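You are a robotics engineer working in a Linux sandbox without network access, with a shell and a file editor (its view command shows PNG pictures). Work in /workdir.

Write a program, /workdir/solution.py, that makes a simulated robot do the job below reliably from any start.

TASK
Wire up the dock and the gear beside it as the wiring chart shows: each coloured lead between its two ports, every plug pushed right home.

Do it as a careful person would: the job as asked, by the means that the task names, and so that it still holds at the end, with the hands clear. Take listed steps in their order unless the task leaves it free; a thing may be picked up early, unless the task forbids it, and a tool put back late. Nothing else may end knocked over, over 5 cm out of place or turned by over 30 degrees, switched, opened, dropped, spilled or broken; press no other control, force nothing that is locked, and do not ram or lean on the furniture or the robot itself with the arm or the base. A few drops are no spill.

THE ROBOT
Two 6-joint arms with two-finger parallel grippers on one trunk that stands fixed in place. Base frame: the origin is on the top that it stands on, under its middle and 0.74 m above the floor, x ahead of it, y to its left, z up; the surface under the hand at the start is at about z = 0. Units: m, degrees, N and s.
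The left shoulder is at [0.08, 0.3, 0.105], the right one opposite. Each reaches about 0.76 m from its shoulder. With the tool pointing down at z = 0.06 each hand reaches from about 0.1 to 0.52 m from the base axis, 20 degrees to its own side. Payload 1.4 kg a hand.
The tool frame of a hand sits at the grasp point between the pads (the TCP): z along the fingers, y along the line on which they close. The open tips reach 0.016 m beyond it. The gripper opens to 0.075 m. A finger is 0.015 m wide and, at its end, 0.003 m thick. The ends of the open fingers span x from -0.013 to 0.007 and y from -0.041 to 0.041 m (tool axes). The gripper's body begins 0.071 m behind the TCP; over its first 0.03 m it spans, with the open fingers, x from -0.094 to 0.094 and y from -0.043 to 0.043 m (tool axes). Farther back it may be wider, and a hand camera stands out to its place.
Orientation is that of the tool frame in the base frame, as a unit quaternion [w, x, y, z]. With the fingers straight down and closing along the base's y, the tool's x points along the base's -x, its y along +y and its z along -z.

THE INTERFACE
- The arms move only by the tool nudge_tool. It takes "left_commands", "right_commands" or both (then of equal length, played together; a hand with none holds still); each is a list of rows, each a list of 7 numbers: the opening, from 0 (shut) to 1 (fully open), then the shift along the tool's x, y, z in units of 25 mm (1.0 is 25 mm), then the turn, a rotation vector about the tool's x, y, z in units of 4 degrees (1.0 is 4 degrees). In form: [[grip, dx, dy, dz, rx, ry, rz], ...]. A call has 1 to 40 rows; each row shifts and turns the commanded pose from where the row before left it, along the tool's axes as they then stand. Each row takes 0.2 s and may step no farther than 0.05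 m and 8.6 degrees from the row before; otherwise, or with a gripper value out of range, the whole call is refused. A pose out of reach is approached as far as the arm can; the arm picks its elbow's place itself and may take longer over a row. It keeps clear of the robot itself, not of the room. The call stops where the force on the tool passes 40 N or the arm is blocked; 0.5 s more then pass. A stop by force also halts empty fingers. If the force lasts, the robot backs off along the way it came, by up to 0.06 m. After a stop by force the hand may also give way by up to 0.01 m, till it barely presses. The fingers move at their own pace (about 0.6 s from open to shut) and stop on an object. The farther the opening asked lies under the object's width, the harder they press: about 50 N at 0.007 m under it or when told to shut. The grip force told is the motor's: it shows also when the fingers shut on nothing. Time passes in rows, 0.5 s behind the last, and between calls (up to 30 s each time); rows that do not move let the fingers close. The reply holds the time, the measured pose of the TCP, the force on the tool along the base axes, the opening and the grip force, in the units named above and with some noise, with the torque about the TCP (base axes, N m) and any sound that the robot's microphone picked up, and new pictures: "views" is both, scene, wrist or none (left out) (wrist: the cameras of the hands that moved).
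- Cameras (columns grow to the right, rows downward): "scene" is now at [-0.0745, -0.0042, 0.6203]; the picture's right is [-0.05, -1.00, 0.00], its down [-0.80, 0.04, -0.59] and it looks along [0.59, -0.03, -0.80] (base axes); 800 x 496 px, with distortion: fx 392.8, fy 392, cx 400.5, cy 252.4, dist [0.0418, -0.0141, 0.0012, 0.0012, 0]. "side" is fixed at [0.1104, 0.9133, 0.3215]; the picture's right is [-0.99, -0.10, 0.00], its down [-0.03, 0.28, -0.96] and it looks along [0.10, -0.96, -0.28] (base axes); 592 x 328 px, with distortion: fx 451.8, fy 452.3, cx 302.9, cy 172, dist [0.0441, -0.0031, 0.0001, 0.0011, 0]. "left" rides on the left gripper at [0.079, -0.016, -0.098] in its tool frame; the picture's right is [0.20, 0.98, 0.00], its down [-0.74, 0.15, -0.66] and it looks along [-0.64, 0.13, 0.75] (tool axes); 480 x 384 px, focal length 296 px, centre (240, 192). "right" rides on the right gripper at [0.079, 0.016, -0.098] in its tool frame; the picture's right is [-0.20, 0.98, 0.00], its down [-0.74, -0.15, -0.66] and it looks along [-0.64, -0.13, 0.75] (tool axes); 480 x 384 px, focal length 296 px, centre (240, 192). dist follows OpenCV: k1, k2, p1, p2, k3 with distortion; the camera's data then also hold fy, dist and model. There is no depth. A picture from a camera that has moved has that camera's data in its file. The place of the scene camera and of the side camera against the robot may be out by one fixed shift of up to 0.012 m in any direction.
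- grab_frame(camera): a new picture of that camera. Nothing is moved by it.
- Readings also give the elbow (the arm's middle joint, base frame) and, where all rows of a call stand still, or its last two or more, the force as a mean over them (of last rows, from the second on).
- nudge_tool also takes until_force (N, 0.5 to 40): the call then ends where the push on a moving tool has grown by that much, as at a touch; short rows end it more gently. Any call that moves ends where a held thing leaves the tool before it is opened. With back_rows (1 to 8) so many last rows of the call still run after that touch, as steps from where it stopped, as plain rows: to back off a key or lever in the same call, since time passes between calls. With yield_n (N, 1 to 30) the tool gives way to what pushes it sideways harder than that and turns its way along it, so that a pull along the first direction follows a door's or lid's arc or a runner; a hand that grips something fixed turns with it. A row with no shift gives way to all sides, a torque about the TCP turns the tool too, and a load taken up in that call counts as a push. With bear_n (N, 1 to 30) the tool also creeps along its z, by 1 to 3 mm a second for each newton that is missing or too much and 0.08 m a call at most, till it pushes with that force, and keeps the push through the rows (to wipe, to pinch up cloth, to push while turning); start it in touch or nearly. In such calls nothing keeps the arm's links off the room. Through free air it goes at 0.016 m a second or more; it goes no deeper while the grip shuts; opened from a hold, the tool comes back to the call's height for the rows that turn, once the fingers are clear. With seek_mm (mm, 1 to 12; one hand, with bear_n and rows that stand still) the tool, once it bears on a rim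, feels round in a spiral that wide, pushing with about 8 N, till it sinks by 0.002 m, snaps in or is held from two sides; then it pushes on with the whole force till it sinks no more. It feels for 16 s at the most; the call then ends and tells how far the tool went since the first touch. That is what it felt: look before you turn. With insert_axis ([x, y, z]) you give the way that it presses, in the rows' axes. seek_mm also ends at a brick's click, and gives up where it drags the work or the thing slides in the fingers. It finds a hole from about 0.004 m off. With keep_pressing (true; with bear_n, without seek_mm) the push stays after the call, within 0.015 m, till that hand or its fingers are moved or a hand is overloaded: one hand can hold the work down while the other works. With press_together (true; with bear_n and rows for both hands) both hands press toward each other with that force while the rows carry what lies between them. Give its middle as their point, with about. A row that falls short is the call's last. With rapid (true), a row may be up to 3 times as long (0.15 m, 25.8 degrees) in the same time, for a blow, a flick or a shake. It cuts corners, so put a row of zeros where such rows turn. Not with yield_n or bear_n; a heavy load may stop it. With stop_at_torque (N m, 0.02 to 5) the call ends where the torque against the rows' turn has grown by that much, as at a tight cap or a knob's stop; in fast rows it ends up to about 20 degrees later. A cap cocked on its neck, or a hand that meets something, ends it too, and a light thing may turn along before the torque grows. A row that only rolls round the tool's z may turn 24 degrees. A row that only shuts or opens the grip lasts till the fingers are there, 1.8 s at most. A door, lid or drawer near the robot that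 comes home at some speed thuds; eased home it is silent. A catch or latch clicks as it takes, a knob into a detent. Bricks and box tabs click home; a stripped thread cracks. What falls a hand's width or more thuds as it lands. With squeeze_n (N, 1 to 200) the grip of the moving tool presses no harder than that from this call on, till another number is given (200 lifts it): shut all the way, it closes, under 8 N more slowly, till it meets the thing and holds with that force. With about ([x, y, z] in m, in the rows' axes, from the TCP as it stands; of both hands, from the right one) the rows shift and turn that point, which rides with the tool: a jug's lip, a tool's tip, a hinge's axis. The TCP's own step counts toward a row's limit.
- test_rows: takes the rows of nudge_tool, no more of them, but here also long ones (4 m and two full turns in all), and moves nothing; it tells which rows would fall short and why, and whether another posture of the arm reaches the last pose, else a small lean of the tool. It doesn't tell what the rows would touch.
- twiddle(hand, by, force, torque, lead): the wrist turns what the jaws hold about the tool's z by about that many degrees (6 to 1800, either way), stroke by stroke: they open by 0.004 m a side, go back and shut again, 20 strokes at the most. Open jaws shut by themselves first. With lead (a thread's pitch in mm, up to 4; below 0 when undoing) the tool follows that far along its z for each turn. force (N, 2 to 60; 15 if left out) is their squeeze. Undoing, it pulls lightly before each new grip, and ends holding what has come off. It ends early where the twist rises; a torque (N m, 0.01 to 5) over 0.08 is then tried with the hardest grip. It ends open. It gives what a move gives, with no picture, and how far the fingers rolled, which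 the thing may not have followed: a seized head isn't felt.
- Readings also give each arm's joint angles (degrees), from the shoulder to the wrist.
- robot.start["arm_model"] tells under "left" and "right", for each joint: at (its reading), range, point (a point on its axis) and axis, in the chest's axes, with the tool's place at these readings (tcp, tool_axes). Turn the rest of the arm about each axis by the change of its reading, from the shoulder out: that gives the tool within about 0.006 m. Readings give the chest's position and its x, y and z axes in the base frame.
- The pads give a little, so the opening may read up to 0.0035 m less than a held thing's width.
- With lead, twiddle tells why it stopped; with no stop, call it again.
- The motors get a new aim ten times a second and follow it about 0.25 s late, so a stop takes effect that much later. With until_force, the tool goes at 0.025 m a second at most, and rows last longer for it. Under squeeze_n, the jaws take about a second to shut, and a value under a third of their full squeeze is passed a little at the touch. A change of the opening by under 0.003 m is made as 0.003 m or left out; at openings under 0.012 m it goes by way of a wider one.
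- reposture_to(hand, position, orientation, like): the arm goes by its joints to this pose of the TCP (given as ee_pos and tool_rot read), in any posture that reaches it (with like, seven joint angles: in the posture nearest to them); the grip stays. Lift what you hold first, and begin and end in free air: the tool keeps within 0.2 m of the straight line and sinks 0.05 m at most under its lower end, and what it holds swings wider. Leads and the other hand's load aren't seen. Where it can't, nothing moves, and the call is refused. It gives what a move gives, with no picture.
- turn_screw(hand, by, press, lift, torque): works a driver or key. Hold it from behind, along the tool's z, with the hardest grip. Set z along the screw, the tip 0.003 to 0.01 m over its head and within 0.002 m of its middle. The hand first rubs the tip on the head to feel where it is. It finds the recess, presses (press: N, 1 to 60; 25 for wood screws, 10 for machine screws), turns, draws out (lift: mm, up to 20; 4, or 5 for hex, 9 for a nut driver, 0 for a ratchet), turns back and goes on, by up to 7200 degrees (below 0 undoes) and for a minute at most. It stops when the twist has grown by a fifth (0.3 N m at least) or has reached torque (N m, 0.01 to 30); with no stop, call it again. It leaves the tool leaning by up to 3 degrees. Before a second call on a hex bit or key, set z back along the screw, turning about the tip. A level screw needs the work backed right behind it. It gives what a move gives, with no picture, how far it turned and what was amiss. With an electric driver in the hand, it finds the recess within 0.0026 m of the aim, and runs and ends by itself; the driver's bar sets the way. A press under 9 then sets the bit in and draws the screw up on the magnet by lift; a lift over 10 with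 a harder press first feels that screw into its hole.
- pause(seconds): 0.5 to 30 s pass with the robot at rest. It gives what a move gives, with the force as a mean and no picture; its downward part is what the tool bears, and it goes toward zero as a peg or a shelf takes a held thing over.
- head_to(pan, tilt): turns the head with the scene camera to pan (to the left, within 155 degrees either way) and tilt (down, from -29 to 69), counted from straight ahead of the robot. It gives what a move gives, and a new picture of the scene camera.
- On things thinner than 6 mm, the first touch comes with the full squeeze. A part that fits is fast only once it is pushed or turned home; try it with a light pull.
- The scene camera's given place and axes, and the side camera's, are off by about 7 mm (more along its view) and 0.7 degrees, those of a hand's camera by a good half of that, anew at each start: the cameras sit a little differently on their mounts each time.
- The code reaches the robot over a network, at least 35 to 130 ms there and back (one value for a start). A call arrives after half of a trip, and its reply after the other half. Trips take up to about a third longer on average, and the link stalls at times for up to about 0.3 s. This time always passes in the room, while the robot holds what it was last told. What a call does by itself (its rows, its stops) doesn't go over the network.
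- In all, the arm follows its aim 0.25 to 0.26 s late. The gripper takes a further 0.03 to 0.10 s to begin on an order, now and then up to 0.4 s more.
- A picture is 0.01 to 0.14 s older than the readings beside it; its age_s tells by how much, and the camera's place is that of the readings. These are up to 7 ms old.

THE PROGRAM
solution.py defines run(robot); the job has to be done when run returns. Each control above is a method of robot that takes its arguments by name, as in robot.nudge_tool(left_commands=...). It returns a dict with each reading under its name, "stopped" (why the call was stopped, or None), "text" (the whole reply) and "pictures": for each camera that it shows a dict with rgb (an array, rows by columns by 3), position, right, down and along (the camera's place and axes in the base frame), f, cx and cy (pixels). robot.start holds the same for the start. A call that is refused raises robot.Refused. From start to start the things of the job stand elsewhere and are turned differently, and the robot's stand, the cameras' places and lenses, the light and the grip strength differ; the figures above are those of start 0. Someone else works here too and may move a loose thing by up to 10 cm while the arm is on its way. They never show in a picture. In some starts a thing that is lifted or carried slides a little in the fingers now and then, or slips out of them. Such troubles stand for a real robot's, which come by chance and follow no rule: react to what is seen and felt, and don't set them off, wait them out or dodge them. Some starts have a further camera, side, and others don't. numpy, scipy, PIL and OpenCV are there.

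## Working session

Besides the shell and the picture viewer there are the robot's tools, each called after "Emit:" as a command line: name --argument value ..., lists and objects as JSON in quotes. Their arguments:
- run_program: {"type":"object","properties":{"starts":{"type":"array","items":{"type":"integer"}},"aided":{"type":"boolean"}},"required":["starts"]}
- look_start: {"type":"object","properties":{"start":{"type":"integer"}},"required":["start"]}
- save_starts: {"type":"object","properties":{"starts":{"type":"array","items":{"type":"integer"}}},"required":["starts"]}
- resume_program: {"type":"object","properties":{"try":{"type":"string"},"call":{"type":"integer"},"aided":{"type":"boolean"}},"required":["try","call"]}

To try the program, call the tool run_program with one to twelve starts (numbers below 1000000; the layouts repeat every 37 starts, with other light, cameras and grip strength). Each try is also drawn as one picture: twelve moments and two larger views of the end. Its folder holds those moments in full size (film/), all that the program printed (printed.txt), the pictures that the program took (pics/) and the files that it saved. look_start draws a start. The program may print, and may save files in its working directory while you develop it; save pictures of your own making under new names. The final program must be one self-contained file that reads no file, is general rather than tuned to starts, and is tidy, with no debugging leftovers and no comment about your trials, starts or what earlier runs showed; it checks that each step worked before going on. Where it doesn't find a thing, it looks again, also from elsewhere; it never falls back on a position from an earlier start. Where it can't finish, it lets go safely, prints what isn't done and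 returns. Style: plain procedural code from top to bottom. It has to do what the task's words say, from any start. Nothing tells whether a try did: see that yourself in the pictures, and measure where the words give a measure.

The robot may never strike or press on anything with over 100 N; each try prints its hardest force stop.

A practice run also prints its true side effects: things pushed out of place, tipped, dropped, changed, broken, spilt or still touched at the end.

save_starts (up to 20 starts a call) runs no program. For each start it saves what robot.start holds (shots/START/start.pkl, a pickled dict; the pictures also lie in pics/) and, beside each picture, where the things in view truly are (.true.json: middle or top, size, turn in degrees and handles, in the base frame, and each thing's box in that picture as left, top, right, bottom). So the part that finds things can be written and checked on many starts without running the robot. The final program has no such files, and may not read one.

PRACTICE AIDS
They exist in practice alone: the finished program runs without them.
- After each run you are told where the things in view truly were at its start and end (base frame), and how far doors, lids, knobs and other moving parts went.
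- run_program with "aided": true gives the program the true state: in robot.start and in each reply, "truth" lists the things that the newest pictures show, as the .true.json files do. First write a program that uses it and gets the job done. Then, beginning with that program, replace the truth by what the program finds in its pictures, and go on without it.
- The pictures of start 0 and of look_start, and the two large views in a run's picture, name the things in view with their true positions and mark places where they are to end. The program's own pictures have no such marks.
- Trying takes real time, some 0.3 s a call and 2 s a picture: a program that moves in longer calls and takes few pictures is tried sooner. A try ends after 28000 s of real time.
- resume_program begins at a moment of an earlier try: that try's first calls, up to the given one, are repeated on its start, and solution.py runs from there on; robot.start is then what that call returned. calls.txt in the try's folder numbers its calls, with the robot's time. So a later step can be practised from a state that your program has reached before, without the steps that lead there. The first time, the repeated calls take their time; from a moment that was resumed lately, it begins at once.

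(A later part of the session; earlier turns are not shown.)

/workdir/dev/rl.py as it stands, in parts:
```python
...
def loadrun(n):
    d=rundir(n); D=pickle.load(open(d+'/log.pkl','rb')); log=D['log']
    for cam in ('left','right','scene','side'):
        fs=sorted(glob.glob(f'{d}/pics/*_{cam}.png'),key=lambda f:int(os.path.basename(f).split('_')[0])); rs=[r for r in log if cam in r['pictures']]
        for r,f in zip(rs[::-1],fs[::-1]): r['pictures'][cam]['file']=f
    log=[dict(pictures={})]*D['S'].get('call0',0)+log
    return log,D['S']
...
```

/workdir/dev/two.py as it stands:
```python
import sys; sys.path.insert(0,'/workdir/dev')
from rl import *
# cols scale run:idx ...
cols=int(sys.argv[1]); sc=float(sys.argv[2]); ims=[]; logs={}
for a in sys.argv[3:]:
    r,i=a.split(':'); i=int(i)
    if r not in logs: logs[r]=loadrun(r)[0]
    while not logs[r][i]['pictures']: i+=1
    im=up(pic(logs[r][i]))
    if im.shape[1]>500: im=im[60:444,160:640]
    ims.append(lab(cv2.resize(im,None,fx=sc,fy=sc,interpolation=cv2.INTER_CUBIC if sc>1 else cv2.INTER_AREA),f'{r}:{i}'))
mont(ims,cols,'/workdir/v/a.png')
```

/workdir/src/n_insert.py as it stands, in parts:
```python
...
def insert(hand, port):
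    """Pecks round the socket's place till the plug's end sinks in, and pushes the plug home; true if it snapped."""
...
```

View /workdir/v/a.png

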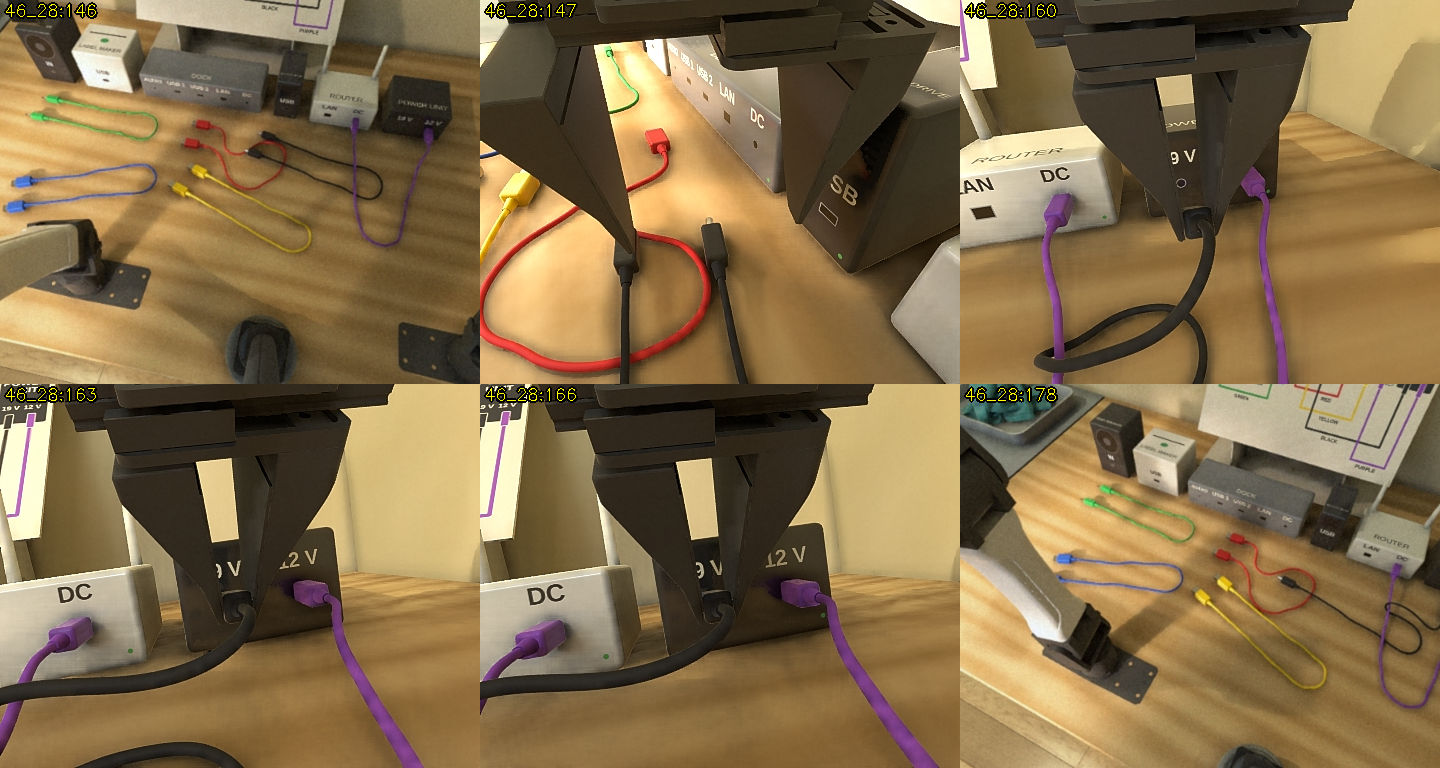

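```bash
cd /workdir && rm -f v/a.png && python dev/two.py 3 1.0 46_28:211 46_28:500 46_28:515 46_28:642 46_28:645 46_28:655 46_28:665 46_28:675 46_28:723 && W=200 ./lg 46_28 496 520 | head -30;  W=200 ./lg 46_28 634 680 | head -40
```

```text
496 choose_plug -> None None
501 choose_plug -> None None
511 take right 0.0150 -> 0.0000 off [-7.4 -0.2 3.2] F [0 -0 15]
513 drag_cord right 0.0400 -> [-69.5 -396.3 6.5] yaw -75.8
513 follow_lead black -> black [-69.5 -396.3 6.5] yaw -75.8 sure -1.00
515 look_closely right -> black [-58 -407.8 6.5] yaw 165.5 sure 0.53 clutter 0
515 pass_on right 1 -> None
515 drag_cord right 0 -> None
520 choose_plug -> None None
520 follow_lead yellow -> None
634 follow_lead black -> None
642 look_closely right -> black [-59.6 -405.2 6.5] yaw 165.5 sure 0.54 clutter 0
642 search_desk black -> black [-59.6 -405.2 6.5] yaw 165.5 sure 0.54
645 look_closely left -> black [-10.5 -416.8 6.5] yaw -1.0 sure 0.74 clutter 0
645 pass_on left 2 -> None
649 take left 0.0155 -> 0.0000 off [1 1.6 3.2] F [-7 9 6]
651 drag_cord left 0 -> [-10.5 -416.8 6.5] yaw -1.0
655 look_closely right -> black [-47.3 -413.6 6.5] yaw 174.5 sure 0.42 clutter 0
655 pass_on right 3 -> None
655 drag_cord right 0 -> None
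660 choose_plug -> None None
670 take right 0.0150 -> 0.0000 off [2.3 -1.8 4.1] F [-2 -1 17]
672 drag_cord right 0.0400 -> [-69.4 -384.8 6.5] yaw -82.5
672 follow_lead black -> black [-69.4 -384.8 6.5] yaw -82.5 sure -1.00
675 look_closely right -> None None
678 choose_plug -> None None
```

View /workdir/v/a.png

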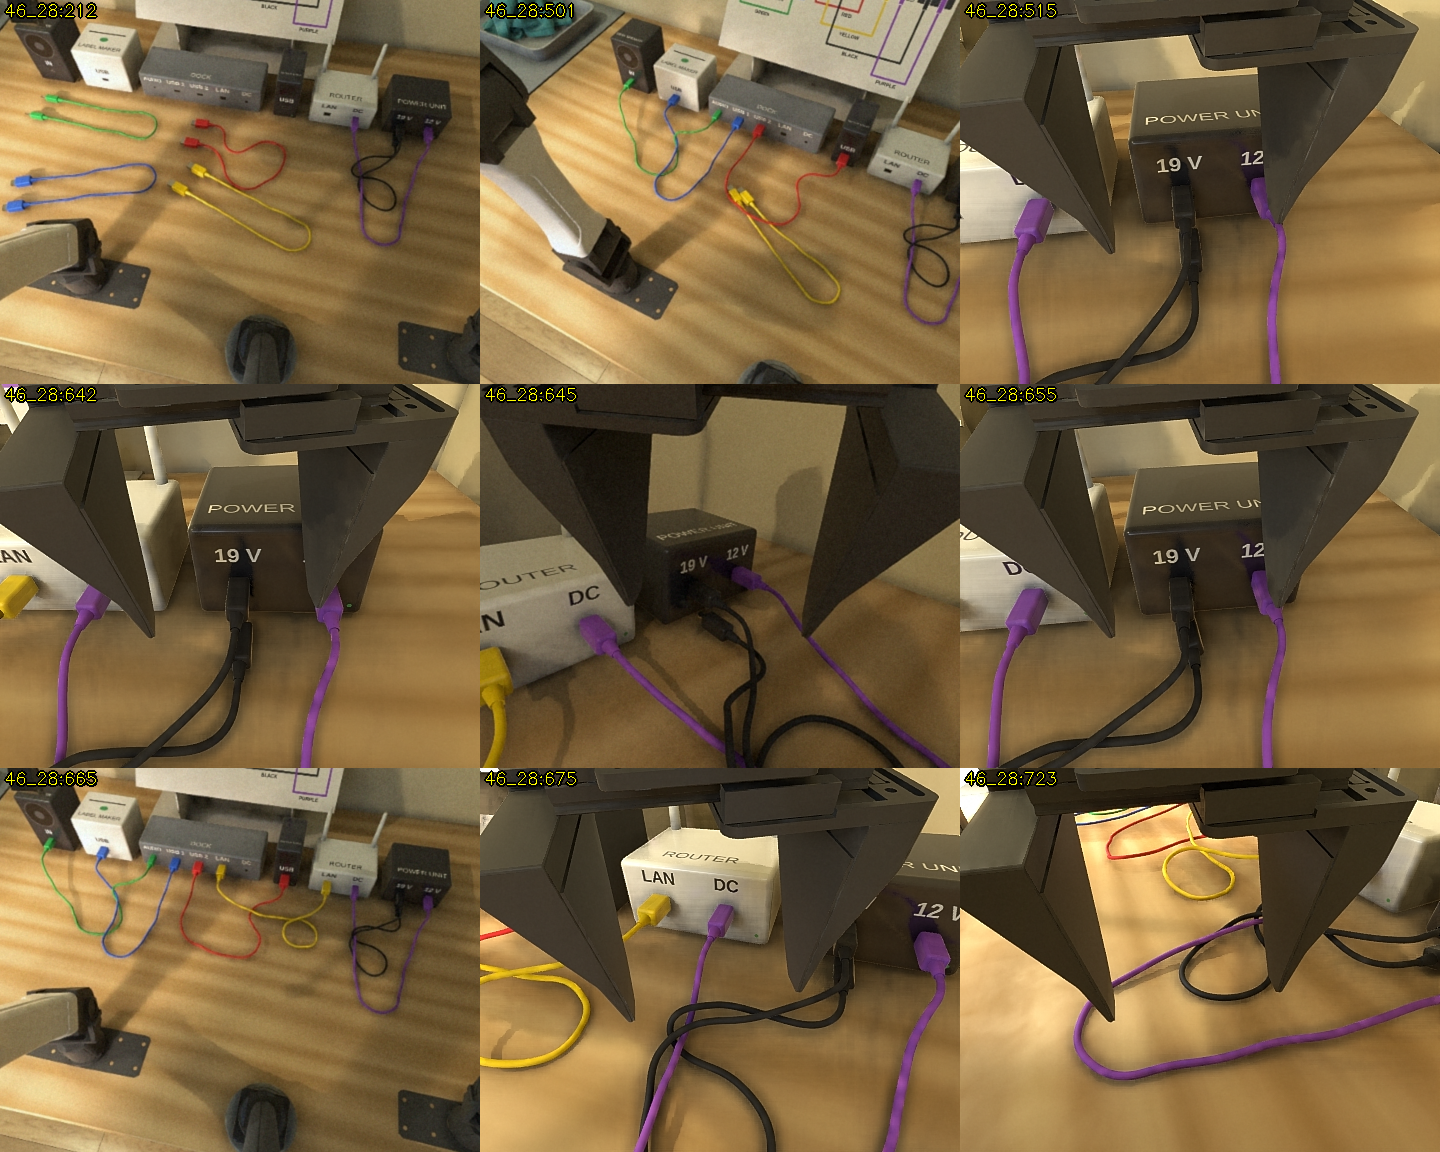

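```bash
cd /workdir && ./an 46 | cut -c1-260 | grep -E "==|F40|PRESS|NOFEEL|NOSNAP" | head -70; W=220 ./lg 46_28 244 268
```

```text
== 046_start1 plain 7
342 blue(-106,157,90) Ll343 t171 F40352 R171 inl1T@375p1
== 046_start10 plain 8
== 046_start13 plain 9
291 yellow(-230,13,91) Ll292c0x80x84x88 t150 R150 F40358 inl8T@361p8
== 046_start14 plain 6
214 green(-102,339,99) Ll215 t110 R108 NOSNAP250[7,1,-1] anewT inl2T@262p1
462 yellow(-171,-3,92) Lr463c0x42 t024 DRAG(-164,-110,93) Lr472(-174,-89,127)c0x97 t150 R145 NOSNAP513[1,1,-2] NOSNAP535[1,1,-1] NOSNAP564[1,0,-1] NOSNAP600[1,-1,-2] NOSNAP622[1,-0,0] inr8F@624p13
== 046_start16 plain 8
419 yellow(-180,-34,51) Ll420c95x45x49 t044 POP426 DRAG(-216,-111,66) Ll430(-182,-138,41)c26x93 t149 R149 NOSNAP461[16,10,6] F40462 inl8F@462p1 LOST464 ?4=inf ?4=inf
521 yellow(-45,-267,-32) Lr522 t151 NOSNAP550[12,-1,2] anewT inr8T@561p1
== 046_start18 plain 7
423 blue(-329,337,97) Ll424c6 t168 PASS(-162,217,30) Ll434(-173,223,41)c37x86 t168 R168 NOSNAP468[1,-2,-1] NOSNAP483[2,-1,-1] NOSNAP512[1,1,1] inl1T@572p13
611 green(-75,385,53) Ll612c1 t107 inl0T@637p1 NOSNAP668[9,-1,1] anewF PRESS3
== 046_start19 plain 10
461 green(-116,388,64) Ll462 t105 NOSNAP489[12,-1,2] anewT inl0T@501p1
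== 046_start22 plain 9
== 046_start24 plain 10
== 046_start25 plain 11
== 046_start28 plain 9
146 black(-55,-144,78) Lr147c78 t121 R121 NOFEEL168 inr10F@169p0
244 blue(-324,266,107) Ll245 t170 F40256 R172 NOFEEL266 inl1F@267p0
374 red(-59,-5,92) Ll375 t177 R168 NOSNAP440[7,0,5] anewT inl7T@451p5
== 046_start3 plain 10
283 yellow(-225,-64,78) Lr284c72x36 t020 DRAG(-225,-164,91) Lr294(-172,-78,56)c68x30 t018 DRAG(-220,-158,59) Lr304(-184,-86,59)c75x30 t150 R150 BLOCK349 NOSNAP352[8,0,-2] BLOCK362 anewT inr8T@365p4
244 choose_plug -> blue [-324 266 6] yaw 107.5 sure 0.60 [1]
245 look_closely left -> blue [-320.6 274.4 6] yaw 106.8 sure 1.02 clutter 0
249 take left 0.0290 -> 0.0170 off [-0.3 -0.4 -0.3] F [0 -2 3]
252 carry left 0.0290 -> True
256 >> stopped in row 1 (left hand): the force on the tool passed its limit at 40 N (the readings are from after the stop); the commanded pose is now the measured one
256 take_in_two_grips left 0.0290 -> 0.0172 [-302.6 261 6] yaw 0.0 off [-1.4 0.5 0.6]
259 rear_rise left blue -> 0.0053 tilt 44.7 tcp in plug [-28.4 0 11.8]
266 feel [-11 -2.3 2.6] [0 -0.2 12.7] [9.3 0.8 22.9] [-7.2 -0.9 7.1] [2.3 0.9 16.7] [7.8 0.9 22.3] False
267 plug_in left blue 1 -> False
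```

```bash
cd /workdir && cat src/x_dbg.py src/y_trace.py dev/rl.py | head -130; python - <<'E'
import sys; sys.path.insert(0,'/workdir/dev')
from rl import *
for r,a,b in (('46_28',249,258),('46_1',346,354),('46_13',354,360),('46_16',458,464)):
    L=loadrun(r)[0]
    print(r, L[a].keys() if r=='46_28' else '')
    for i in range(a,b):
        e=L[i]
        h='left'
        print(i, np.round(e[h+'_ee_pos'],4), e[h+'_contact_force'], e[h+'_width'], e['stopped'], e[h+'_joint angles'])
E
```

```text
import pickle, glob, time, sys
np.set_printoptions(precision=4, suppress=True, linewidth=170)
LOG = []
OUT = open('dbg.txt', 'w')
def say(*a): print(len(LOG) - 1 + S.get('call0', 0), *a, file=OUT, flush=True)
def slim(o):
    if isinstance(o, dict): return {k: slim(v) for k, v in o.items() if k not in ('rgb', 'maps', 'view', 'robot', 'reply', 'pic', 'hidden')}
    if isinstance(o, (list, tuple)): return type(o)(slim(v) for v in o)
    return o
_note = note
def note(reply):
    r = dict(reply); r['pictures'] = slim(reply['pictures'])
    r['state'] = pickle.dumps(slim({k: v for k, v in S.items() if k not in ('told', 'fixes')})); r['nfix'] = {h: len(f) for h, f in S['fixes'].items()}; r['aim'] = dict(S.get('aim', {})); LOG.append(r)
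    for l in reply['text'].split('\n'):
        k = l.split(':')[0]
        if not (l == 'heard: snap' or k.startswith(('left_', 'right_', 'chest', 'head', 'time', 'picture')) or 'joints allow' in k or 'so far' in k): say('   >>', l[:300])
    return _note(reply)
def show(h, tag=''):
    T = tool(h); r = S['reply']; R = T[:3, :3]
    say(tag, 'p', (T[:3, 3] * 1000).round(1), 'tilt %.1f roll %.1f yaw %.1f' % tuple(np.degrees([np.arcsin(-R[2, 0]), np.arcsin(R[2, 1]), np.arctan2(-R[0, 1], R[1, 1])])), 'F', r[h + '_contact_force'], 'w', r[h + '_width'], r[h + '_gripper_force'])
def done():
    pickle.dump(dict(log=LOG, S=slim(S)), open('log.pkl', 'wb'))
def restore(robot, *runs):
    Ds = [pickle.load(open(f + '/log.pkl', 'rb')) for run in runs for f in glob.glob(f'/workdir/runs/{run:03d}_*')]
    D, i = min(((D, i) for D in Ds for i in range(len(D['log']))), key=lambda c: abs(c[0]['log'][c[1]]['time'] - robot.start['time']) + sum(np.abs(np.subtract(c[0]['log'][c[1]][h + '_joint angles'], robot.start[h + '_joint angles'])).sum() for h in HANDS)); r = D['log'][i]
    S.update(snaps=0, stops=0, popped=False, snapped=set(), redone=set(), seat={}, refused={h: [] for h in HANDS}, misses=[], absent=[])
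    S.update(D['S']); S.update(pickle.loads(r['state'])); S.update(robot=robot, pic={h: dict(f=296., cx=240., cy=192.) for h in HANDS}); S['call0'] = i + S.get('call0', 0)
    S['home'] = set(S['home'])
    S['fixes'] = {h: f[:r['nfix'][h]] for h, f in S['fixes'].items()}
    note(robot.start)
def desc(P):
    R = P[:3, :3]; return '%s yaw %.1f pitch %.1f roll %.1f' % ((P[:3, 3] * 1000).round(1), heading(R[:, 0]), np.degrees(np.arcsin(R[2, 0])), np.degrees(np.arcsin(R[2, 1])))
def tr(name='plug'):
    return [(t['centre'], t.get('yaw'), t.get('tilt')) for t in S['reply'].get('truth', []) if name in t['name']]
def _fmt(v):
    if isinstance(v, np.ndarray) and v.shape == (4, 4): return desc(v)
    if isinstance(v, dict) and 'P' in v: return '%s %s sure %.2f' % (v.get('colour'), desc(v['P']), v.get('sure', -1))
    if isinstance(v, dict): return 'dict'
    if isinstance(v, float): return '%.4f' % v
    if isinstance(v, list): return 'list%d' % len(v)
    return str(v)[:60]
def _trace(name, after=None):
    f = globals()[name]
    def g(*a, **k):
        t0 = time.process_time(); r = f(*a, **k)
        say(name, *[_fmt(x) for x in a if not isinstance(x, (np.ndarray, dict, list))], '->', _fmt(r), after(r, *a, **k) if after else '', 't %.0f' % S['reply']['time'], 'cpu %.1f' % (time.process_time() - t0) if time.process_time() - t0 > 3 else '')
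        return r
    globals()[name] = g
def true_plugs(colour):
    out = []
    for t in S['reply'].get('truth', []):
        if t['name'] == colour + ' plug': out.append((np.round(apply(S['base'], t['centre']) * 1000).astype(int).tolist(), t.get('yaw', 0) + 90, t.get('tilt')))
    return out
_trace('rolled_pose'); _trace('get_ready'); _trace('choose_plug', lambda r, v: r and r['ports']); _trace('pass_on'); _trace('carry'); _trace('take_in_two_grips',lambda r,h,p,T,w,g,pl:desc(g)+' off %s'%(gap(pl['T'],tool(h))[:3]*1000).round(1)); _trace('put_away'); _trace('drag_cord'); _trace('plug_in'); _trace('push_anew'); _trace('look_at_port'); _trace('press_again'); _trace('search_desk'); _trace('follow_lead')
_trace('look_closely', lambda r, h, p: r and 'clutter %s%s' % (crowding(r), ''.join('x%d' % (c * 1000) for c in crossings(r)[::8])))
_trace('take', lambda r, h, T, w: 'off %s F %s' % ((gap(T, tool(h))[:3] * 1000).round(1), force(h).round(0)))
_trace('rear_rise', lambda r, h, c: 'tilt %.1f tcp in plug %s' % (np.degrees(np.arcsin(S['load'][h][2, 0])), (inv(S['load'][h])[:3, 3] * 1000).round(1)))
_follow = follow
TRACK = []
def follow(h, joints, *a, **k):
    r = _follow(h, joints, *a, **k)
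    if TRACK: TRACK.append('%s%s' % ((tip_place(h, TRACK[0]) * 1000).round(1), '' if r else 'STOP'))
    return r
_peck = peck
def peck(h, port, y, z, **k):
    TRACK[:] = [port]; r = _peck(h, port, y, z, **k); say('  peck %.1f %.1f' % (y * 1e3, z * 1e3), *TRACK[1:], force(h).round(0)); TRACK.clear(); return r
_ff = feel_front
def feel_front(h, port):
    TRACK[:] = [port]; r = _ff(h, port); say('  feel', *TRACK[1:], r); TRACK.clear(); return r
_ph = push_home
def push_home(h, port):
    TRACK[:] = [port]; r = _ph(h, port); say('  push', r, *TRACK[1:]); TRACK.clear(); return r
_cbs = correct_by_sight
def correct_by_sight(h):
    a = S['skew'] @ tool(h) @ S['load'][h]; r = _cbs(h); say('  sight', r, (gap(a, S['skew'] @ tool(h) @ S['load'][h])[:3] * 1000).round(1)); return r
import glob,pickle,cv2,numpy as np,sys,os
sys.path.insert(0,'/workdir/dev')
from mont import *
def rundir(n):
    n=str(n)
    return f"/workdir/runs/{int(n.split('_')[0]):03d}_start{n.split('_')[1]}" if '_' in n else sorted(glob.glob(f'/workdir/runs/{int(n):03d}_*'))[0]
def loadrun(n):
    d=rundir(n); D=pickle.load(open(d+'/log.pkl','rb')); log=D['log']
    for cam in ('left','right','scene','side'):
        fs=sorted(glob.glob(f'{d}/pics/*_{cam}.png'),key=lambda f:int(os.path.basename(f).split('_')[0])); rs=[r for r in log if cam in r['pictures']]
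        for r,f in zip(rs[::-1],fs[::-1]): r['pictures'][cam]['file']=f
    log=[dict(pictures={})]*D['S'].get('call0',0)+log
    return log,D['S']
def pic(r,cam=None):
    cam=cam or [c for c in r['pictures']][0]
    p=dict(r['pictures'][cam]); p['rgb']=cv2.imread(p['file'])[...,::-1].copy(); return p
def up(p): return np.ascontiguousarray(p['rgb'][...,::-1] if 'dist' in p else p['rgb'][::-1,::-1,::-1])
def lib():
    return ''.join(open(f).read() for f in sorted(glob.glob('/workdir/src/[a-w]_*.py')))
if __name__=='__main__':
    # run cols scale [crop=x0,y0,x1,y1] idx...
    log,_=loadrun(sys.argv[1]); cols=int(sys.argv[2]); sc=float(sys.argv[3]); a=sys.argv[4:]; crop=None
    if a[0].startswith('crop='): crop=list(map(int,a[0][5:].split(','))); a=a[1:]
    idx=[]
    for t in a: idx+=list(range(int(t.split('-')[0]),int(t.split('-')[-1])+1))
    ims=[]
    for i in idx:
        if i>=len(log): continue
        for c in log[i]['pictures']:
            im=up(pic(log[i],c))
            if crop and c in('left','right'): im=im[crop[1]:crop[3],crop[0]:crop[2]]
            k=sc*.6 if c=='scene' and len(idx)>4 and any(cc!='scene' for j in idx if j<len(log) for cc in log[j]['pictures']) else sc
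            ims.append(lab(cv2.resize(im,None,fx=k,fy=k,interpolation=cv2.INTER_CUBIC if k>1 else cv2.INTER_AREA),f'{i} {c[0]}'))
    mont(ims,cols,'/workdir/v/a.png'); print(len(ims))
46_28 dict_keys(['stopped', 'text', 'time', 'left_ee_pos', 'left_tool_rot', 'left_contact_force', 'left_mean force', 'left_moment', 'left_width', 'left_gripper_force', 'left_joint angles', 'left_elbow', 'right_ee_pos', 'right_tool_rot', 'right_contact_force', 'right_mean force', 'right_moment', 'right_width', 'right_gripper_force', 'right_joint angles', 'right_elbow', "left joints allow a turn about the tool's z of", 'chest position', 'chest axes', 'head pan, tilt', 'pictures', 'state', 'nfix', 'aim'])
249 [0.1509 0.4849 0.0192] [0.1, -2.2, 3.3] 0.017 None [-68.1, -8.2, 0.0, 136.0, 46.1, 94.6, 41.3]
250 [0.154  0.4894 0.0434] [-0.6, 1.3, -1.7] 0.017 None [-67.7, -10.4, 0.0, 131.9, 51.1, 94.8, 41.5]
251 [0.1448 0.4811 0.0463] [-0.2, -1.5, 1.3] 0.017 None [-56.8, -12.0, 0.0, 132.8, 54.7, 88.0, -51.6]
252 [0.1445 0.4822 0.021 ] [0.4, 0.4, 2.4] 0.017 None [-56.9, -9.7, 0.0, 137.1, 48.2, 87.7, -53.2]
253 [0.1448 0.4824 0.0207] [0.0, 2.0, 2.3] 0.0206 None [-56.8, -9.8, 0.0, 137.3, 47.9, 87.9, -53.2]
254 [0.1253 0.4814 0.0177] [-4.1, -2.7, 9.9] 0.0206 None [-93.7, -13.5, 0.0, 144.7, 50.4, 48.6, -91.5]
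255 [0.1258 0.4804 0.0164] [-10.8, -0.6, 20.9] 0.0206 None [-93.8, -13.5, 0.0, 145.2, 50.1, 48.3, -91.8]
256 [0.1285 0.4832 0.0175] [0.5, -2.9, 4.7] 0.0172 stopped in row 1 (left hand): the force on the tool passed its limit at 40 N (the readings are from after the stop); the commanded pose is now the measured one [-93.7, -13.2, 0.0, 145.0, 49.6, 47.4, -91.7]
257 [0.1295 0.4843 0.0552] [-0.5, 0.4, -2.3] 0.0172 None [-93.3, -18.0, 0.0, 139.0, 59.1, 47.4, -91.3]
46_1 
346 [0.3225 0.1575 0.0198] [2.0, 0.0, 5.8] 0.0297 None [20.5, 18.7, 0.0, 107.9, 67.0, 89.9, 111.3]
347 [0.3241 0.157  0.0198] [-0.6, 0.6, 2.4] 0.0171 None [20.4, 19.0, 0.0, 107.7, 67.0, 89.7, 111.3]
348 [0.3323 0.1555 0.0402] [0.7, -0.8, -2.8] 0.0171 None [20.2, 18.4, 0.0, 103.3, 71.1, 89.8, 111.2]
349 [0.3154 0.1502 0.044 ] [-2.9, 1.3, -0.5] 0.0171 None [32.3, 18.3, 0.0, 102.0, 62.6, 101.7, 33.5]
350 [0.316  0.1541 0.0217] [-2.1, 0.3, 1.2] 0.0171 None [31.8, 19.2, 0.0, 106.1, 57.0, 101.7, 32.4]
351 [0.3161 0.1545 0.0202] [-2.7, 1.7, 0.0] 0.021 None [31.8, 19.7, 0.0, 105.9, 57.2, 101.8, 32.3]
352 [0.3018 0.1596 0.016 ] [-0.8, -0.7, -3.3] 0.021 stopped in row 8 (left hand): the force on the tool passed its limit at 40 N (the readings are from after the stop); the commanded pose is now the measured one [40.9, -13.8, 0.0, 149.2, 9.8, 116.1, 32.5]
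353 [0.3023 0.1584 0.0156] [-1.3, -0.8, 4.8] 0.021 None [41.1, -13.8, 0.0, 149.7, 8.7, 116.3, 32.5]
46_13 
354 [ 0.4442 -0.0389  0.0409] [-29.3, 7.7, -4.3] 0.015 None [45.9, 47.6, 0.0, 57.5, 56.2, 113.1, 38.4]
355 [ 0.446  -0.0385  0.041 ] [-34.8, 7.1, -2.6] 0.015 None [45.7, 48.0, 0.0, 56.8, 56.5, 113.0, 38.4]
356 [ 0.4472 -0.038   0.0412] [-37.7, 6.5, -1.9] 0.015 None [45.6, 48.2, 0.0, 56.3, 56.8, 113.0, 38.4]
357 [ 0.4479 -0.0376  0.0415] [-39.3, 7.1, -0.2] 0.015 None [45.5, 48.7, 0.0, 55.3, 57.6, 112.9, 38.2]
358 [ 0.4416 -0.039   0.0408] [-10.9, 5.6, -2.3] 0.015 stopped in row 1 (left hand): the force on the tool passed its limit at 40 N (the readings are from after the stop); the commanded pose is now the measured one [45.8, 48.6, 0.0, 55.4, 58.4, 112.1, 38.0]
359 [ 0.4483 -0.0382  0.0402] [-14.3, -5.8, 2.7] 0.015 None [45.4, 47.8, 0.0, 57.4, 55.5, 112.7, 38.0]
46_16 
458 [ 0.427  -0.059   0.0553] [-24.3, 6.2, -2.9] 0.0149 None [52.4, 31.9, 0.0, 88.3, 23.9, 125.5, 42.9]
459 [ 0.4286 -0.058   0.0558] [-26.0, 3.8, -1.0] 0.0149 None [52.3, 32.0, 0.0, 88.2, 24.0, 125.6, 42.8]
460 [ 0.4299 -0.0571  0.0557] [-33.2, 6.3, -1.5] 0.0149 None [52.2, 32.1, 0.0, 87.8, 24.3, 125.7, 42.7]
461 [ 0.4306 -0.0564  0.0558] [-36.3, 6.4, 0.3] 0.0149 None [52.0, 32.4, 0.0, 87.3, 24.9, 125.8, 42.6]
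462 [ 0.4199 -0.0651  0.0561] [2.0, 4.5, -8.3] 0.0151 stopped in row 16 (left hand): the force on the tool passed its limit at 40 N (the readings are from after the stop); the commanded pose is now the measured one [54.0, 29.3, 0.0, 94.6, 15.9, 127.1, 43.6]
463 [ 0.4042 -0.0725  0.0681] [7.4, 0.9, -3.2] 0.0021 None [54.4, 31.4, 0.0, 84.1, 32.2, 122.8, 48.2]
```

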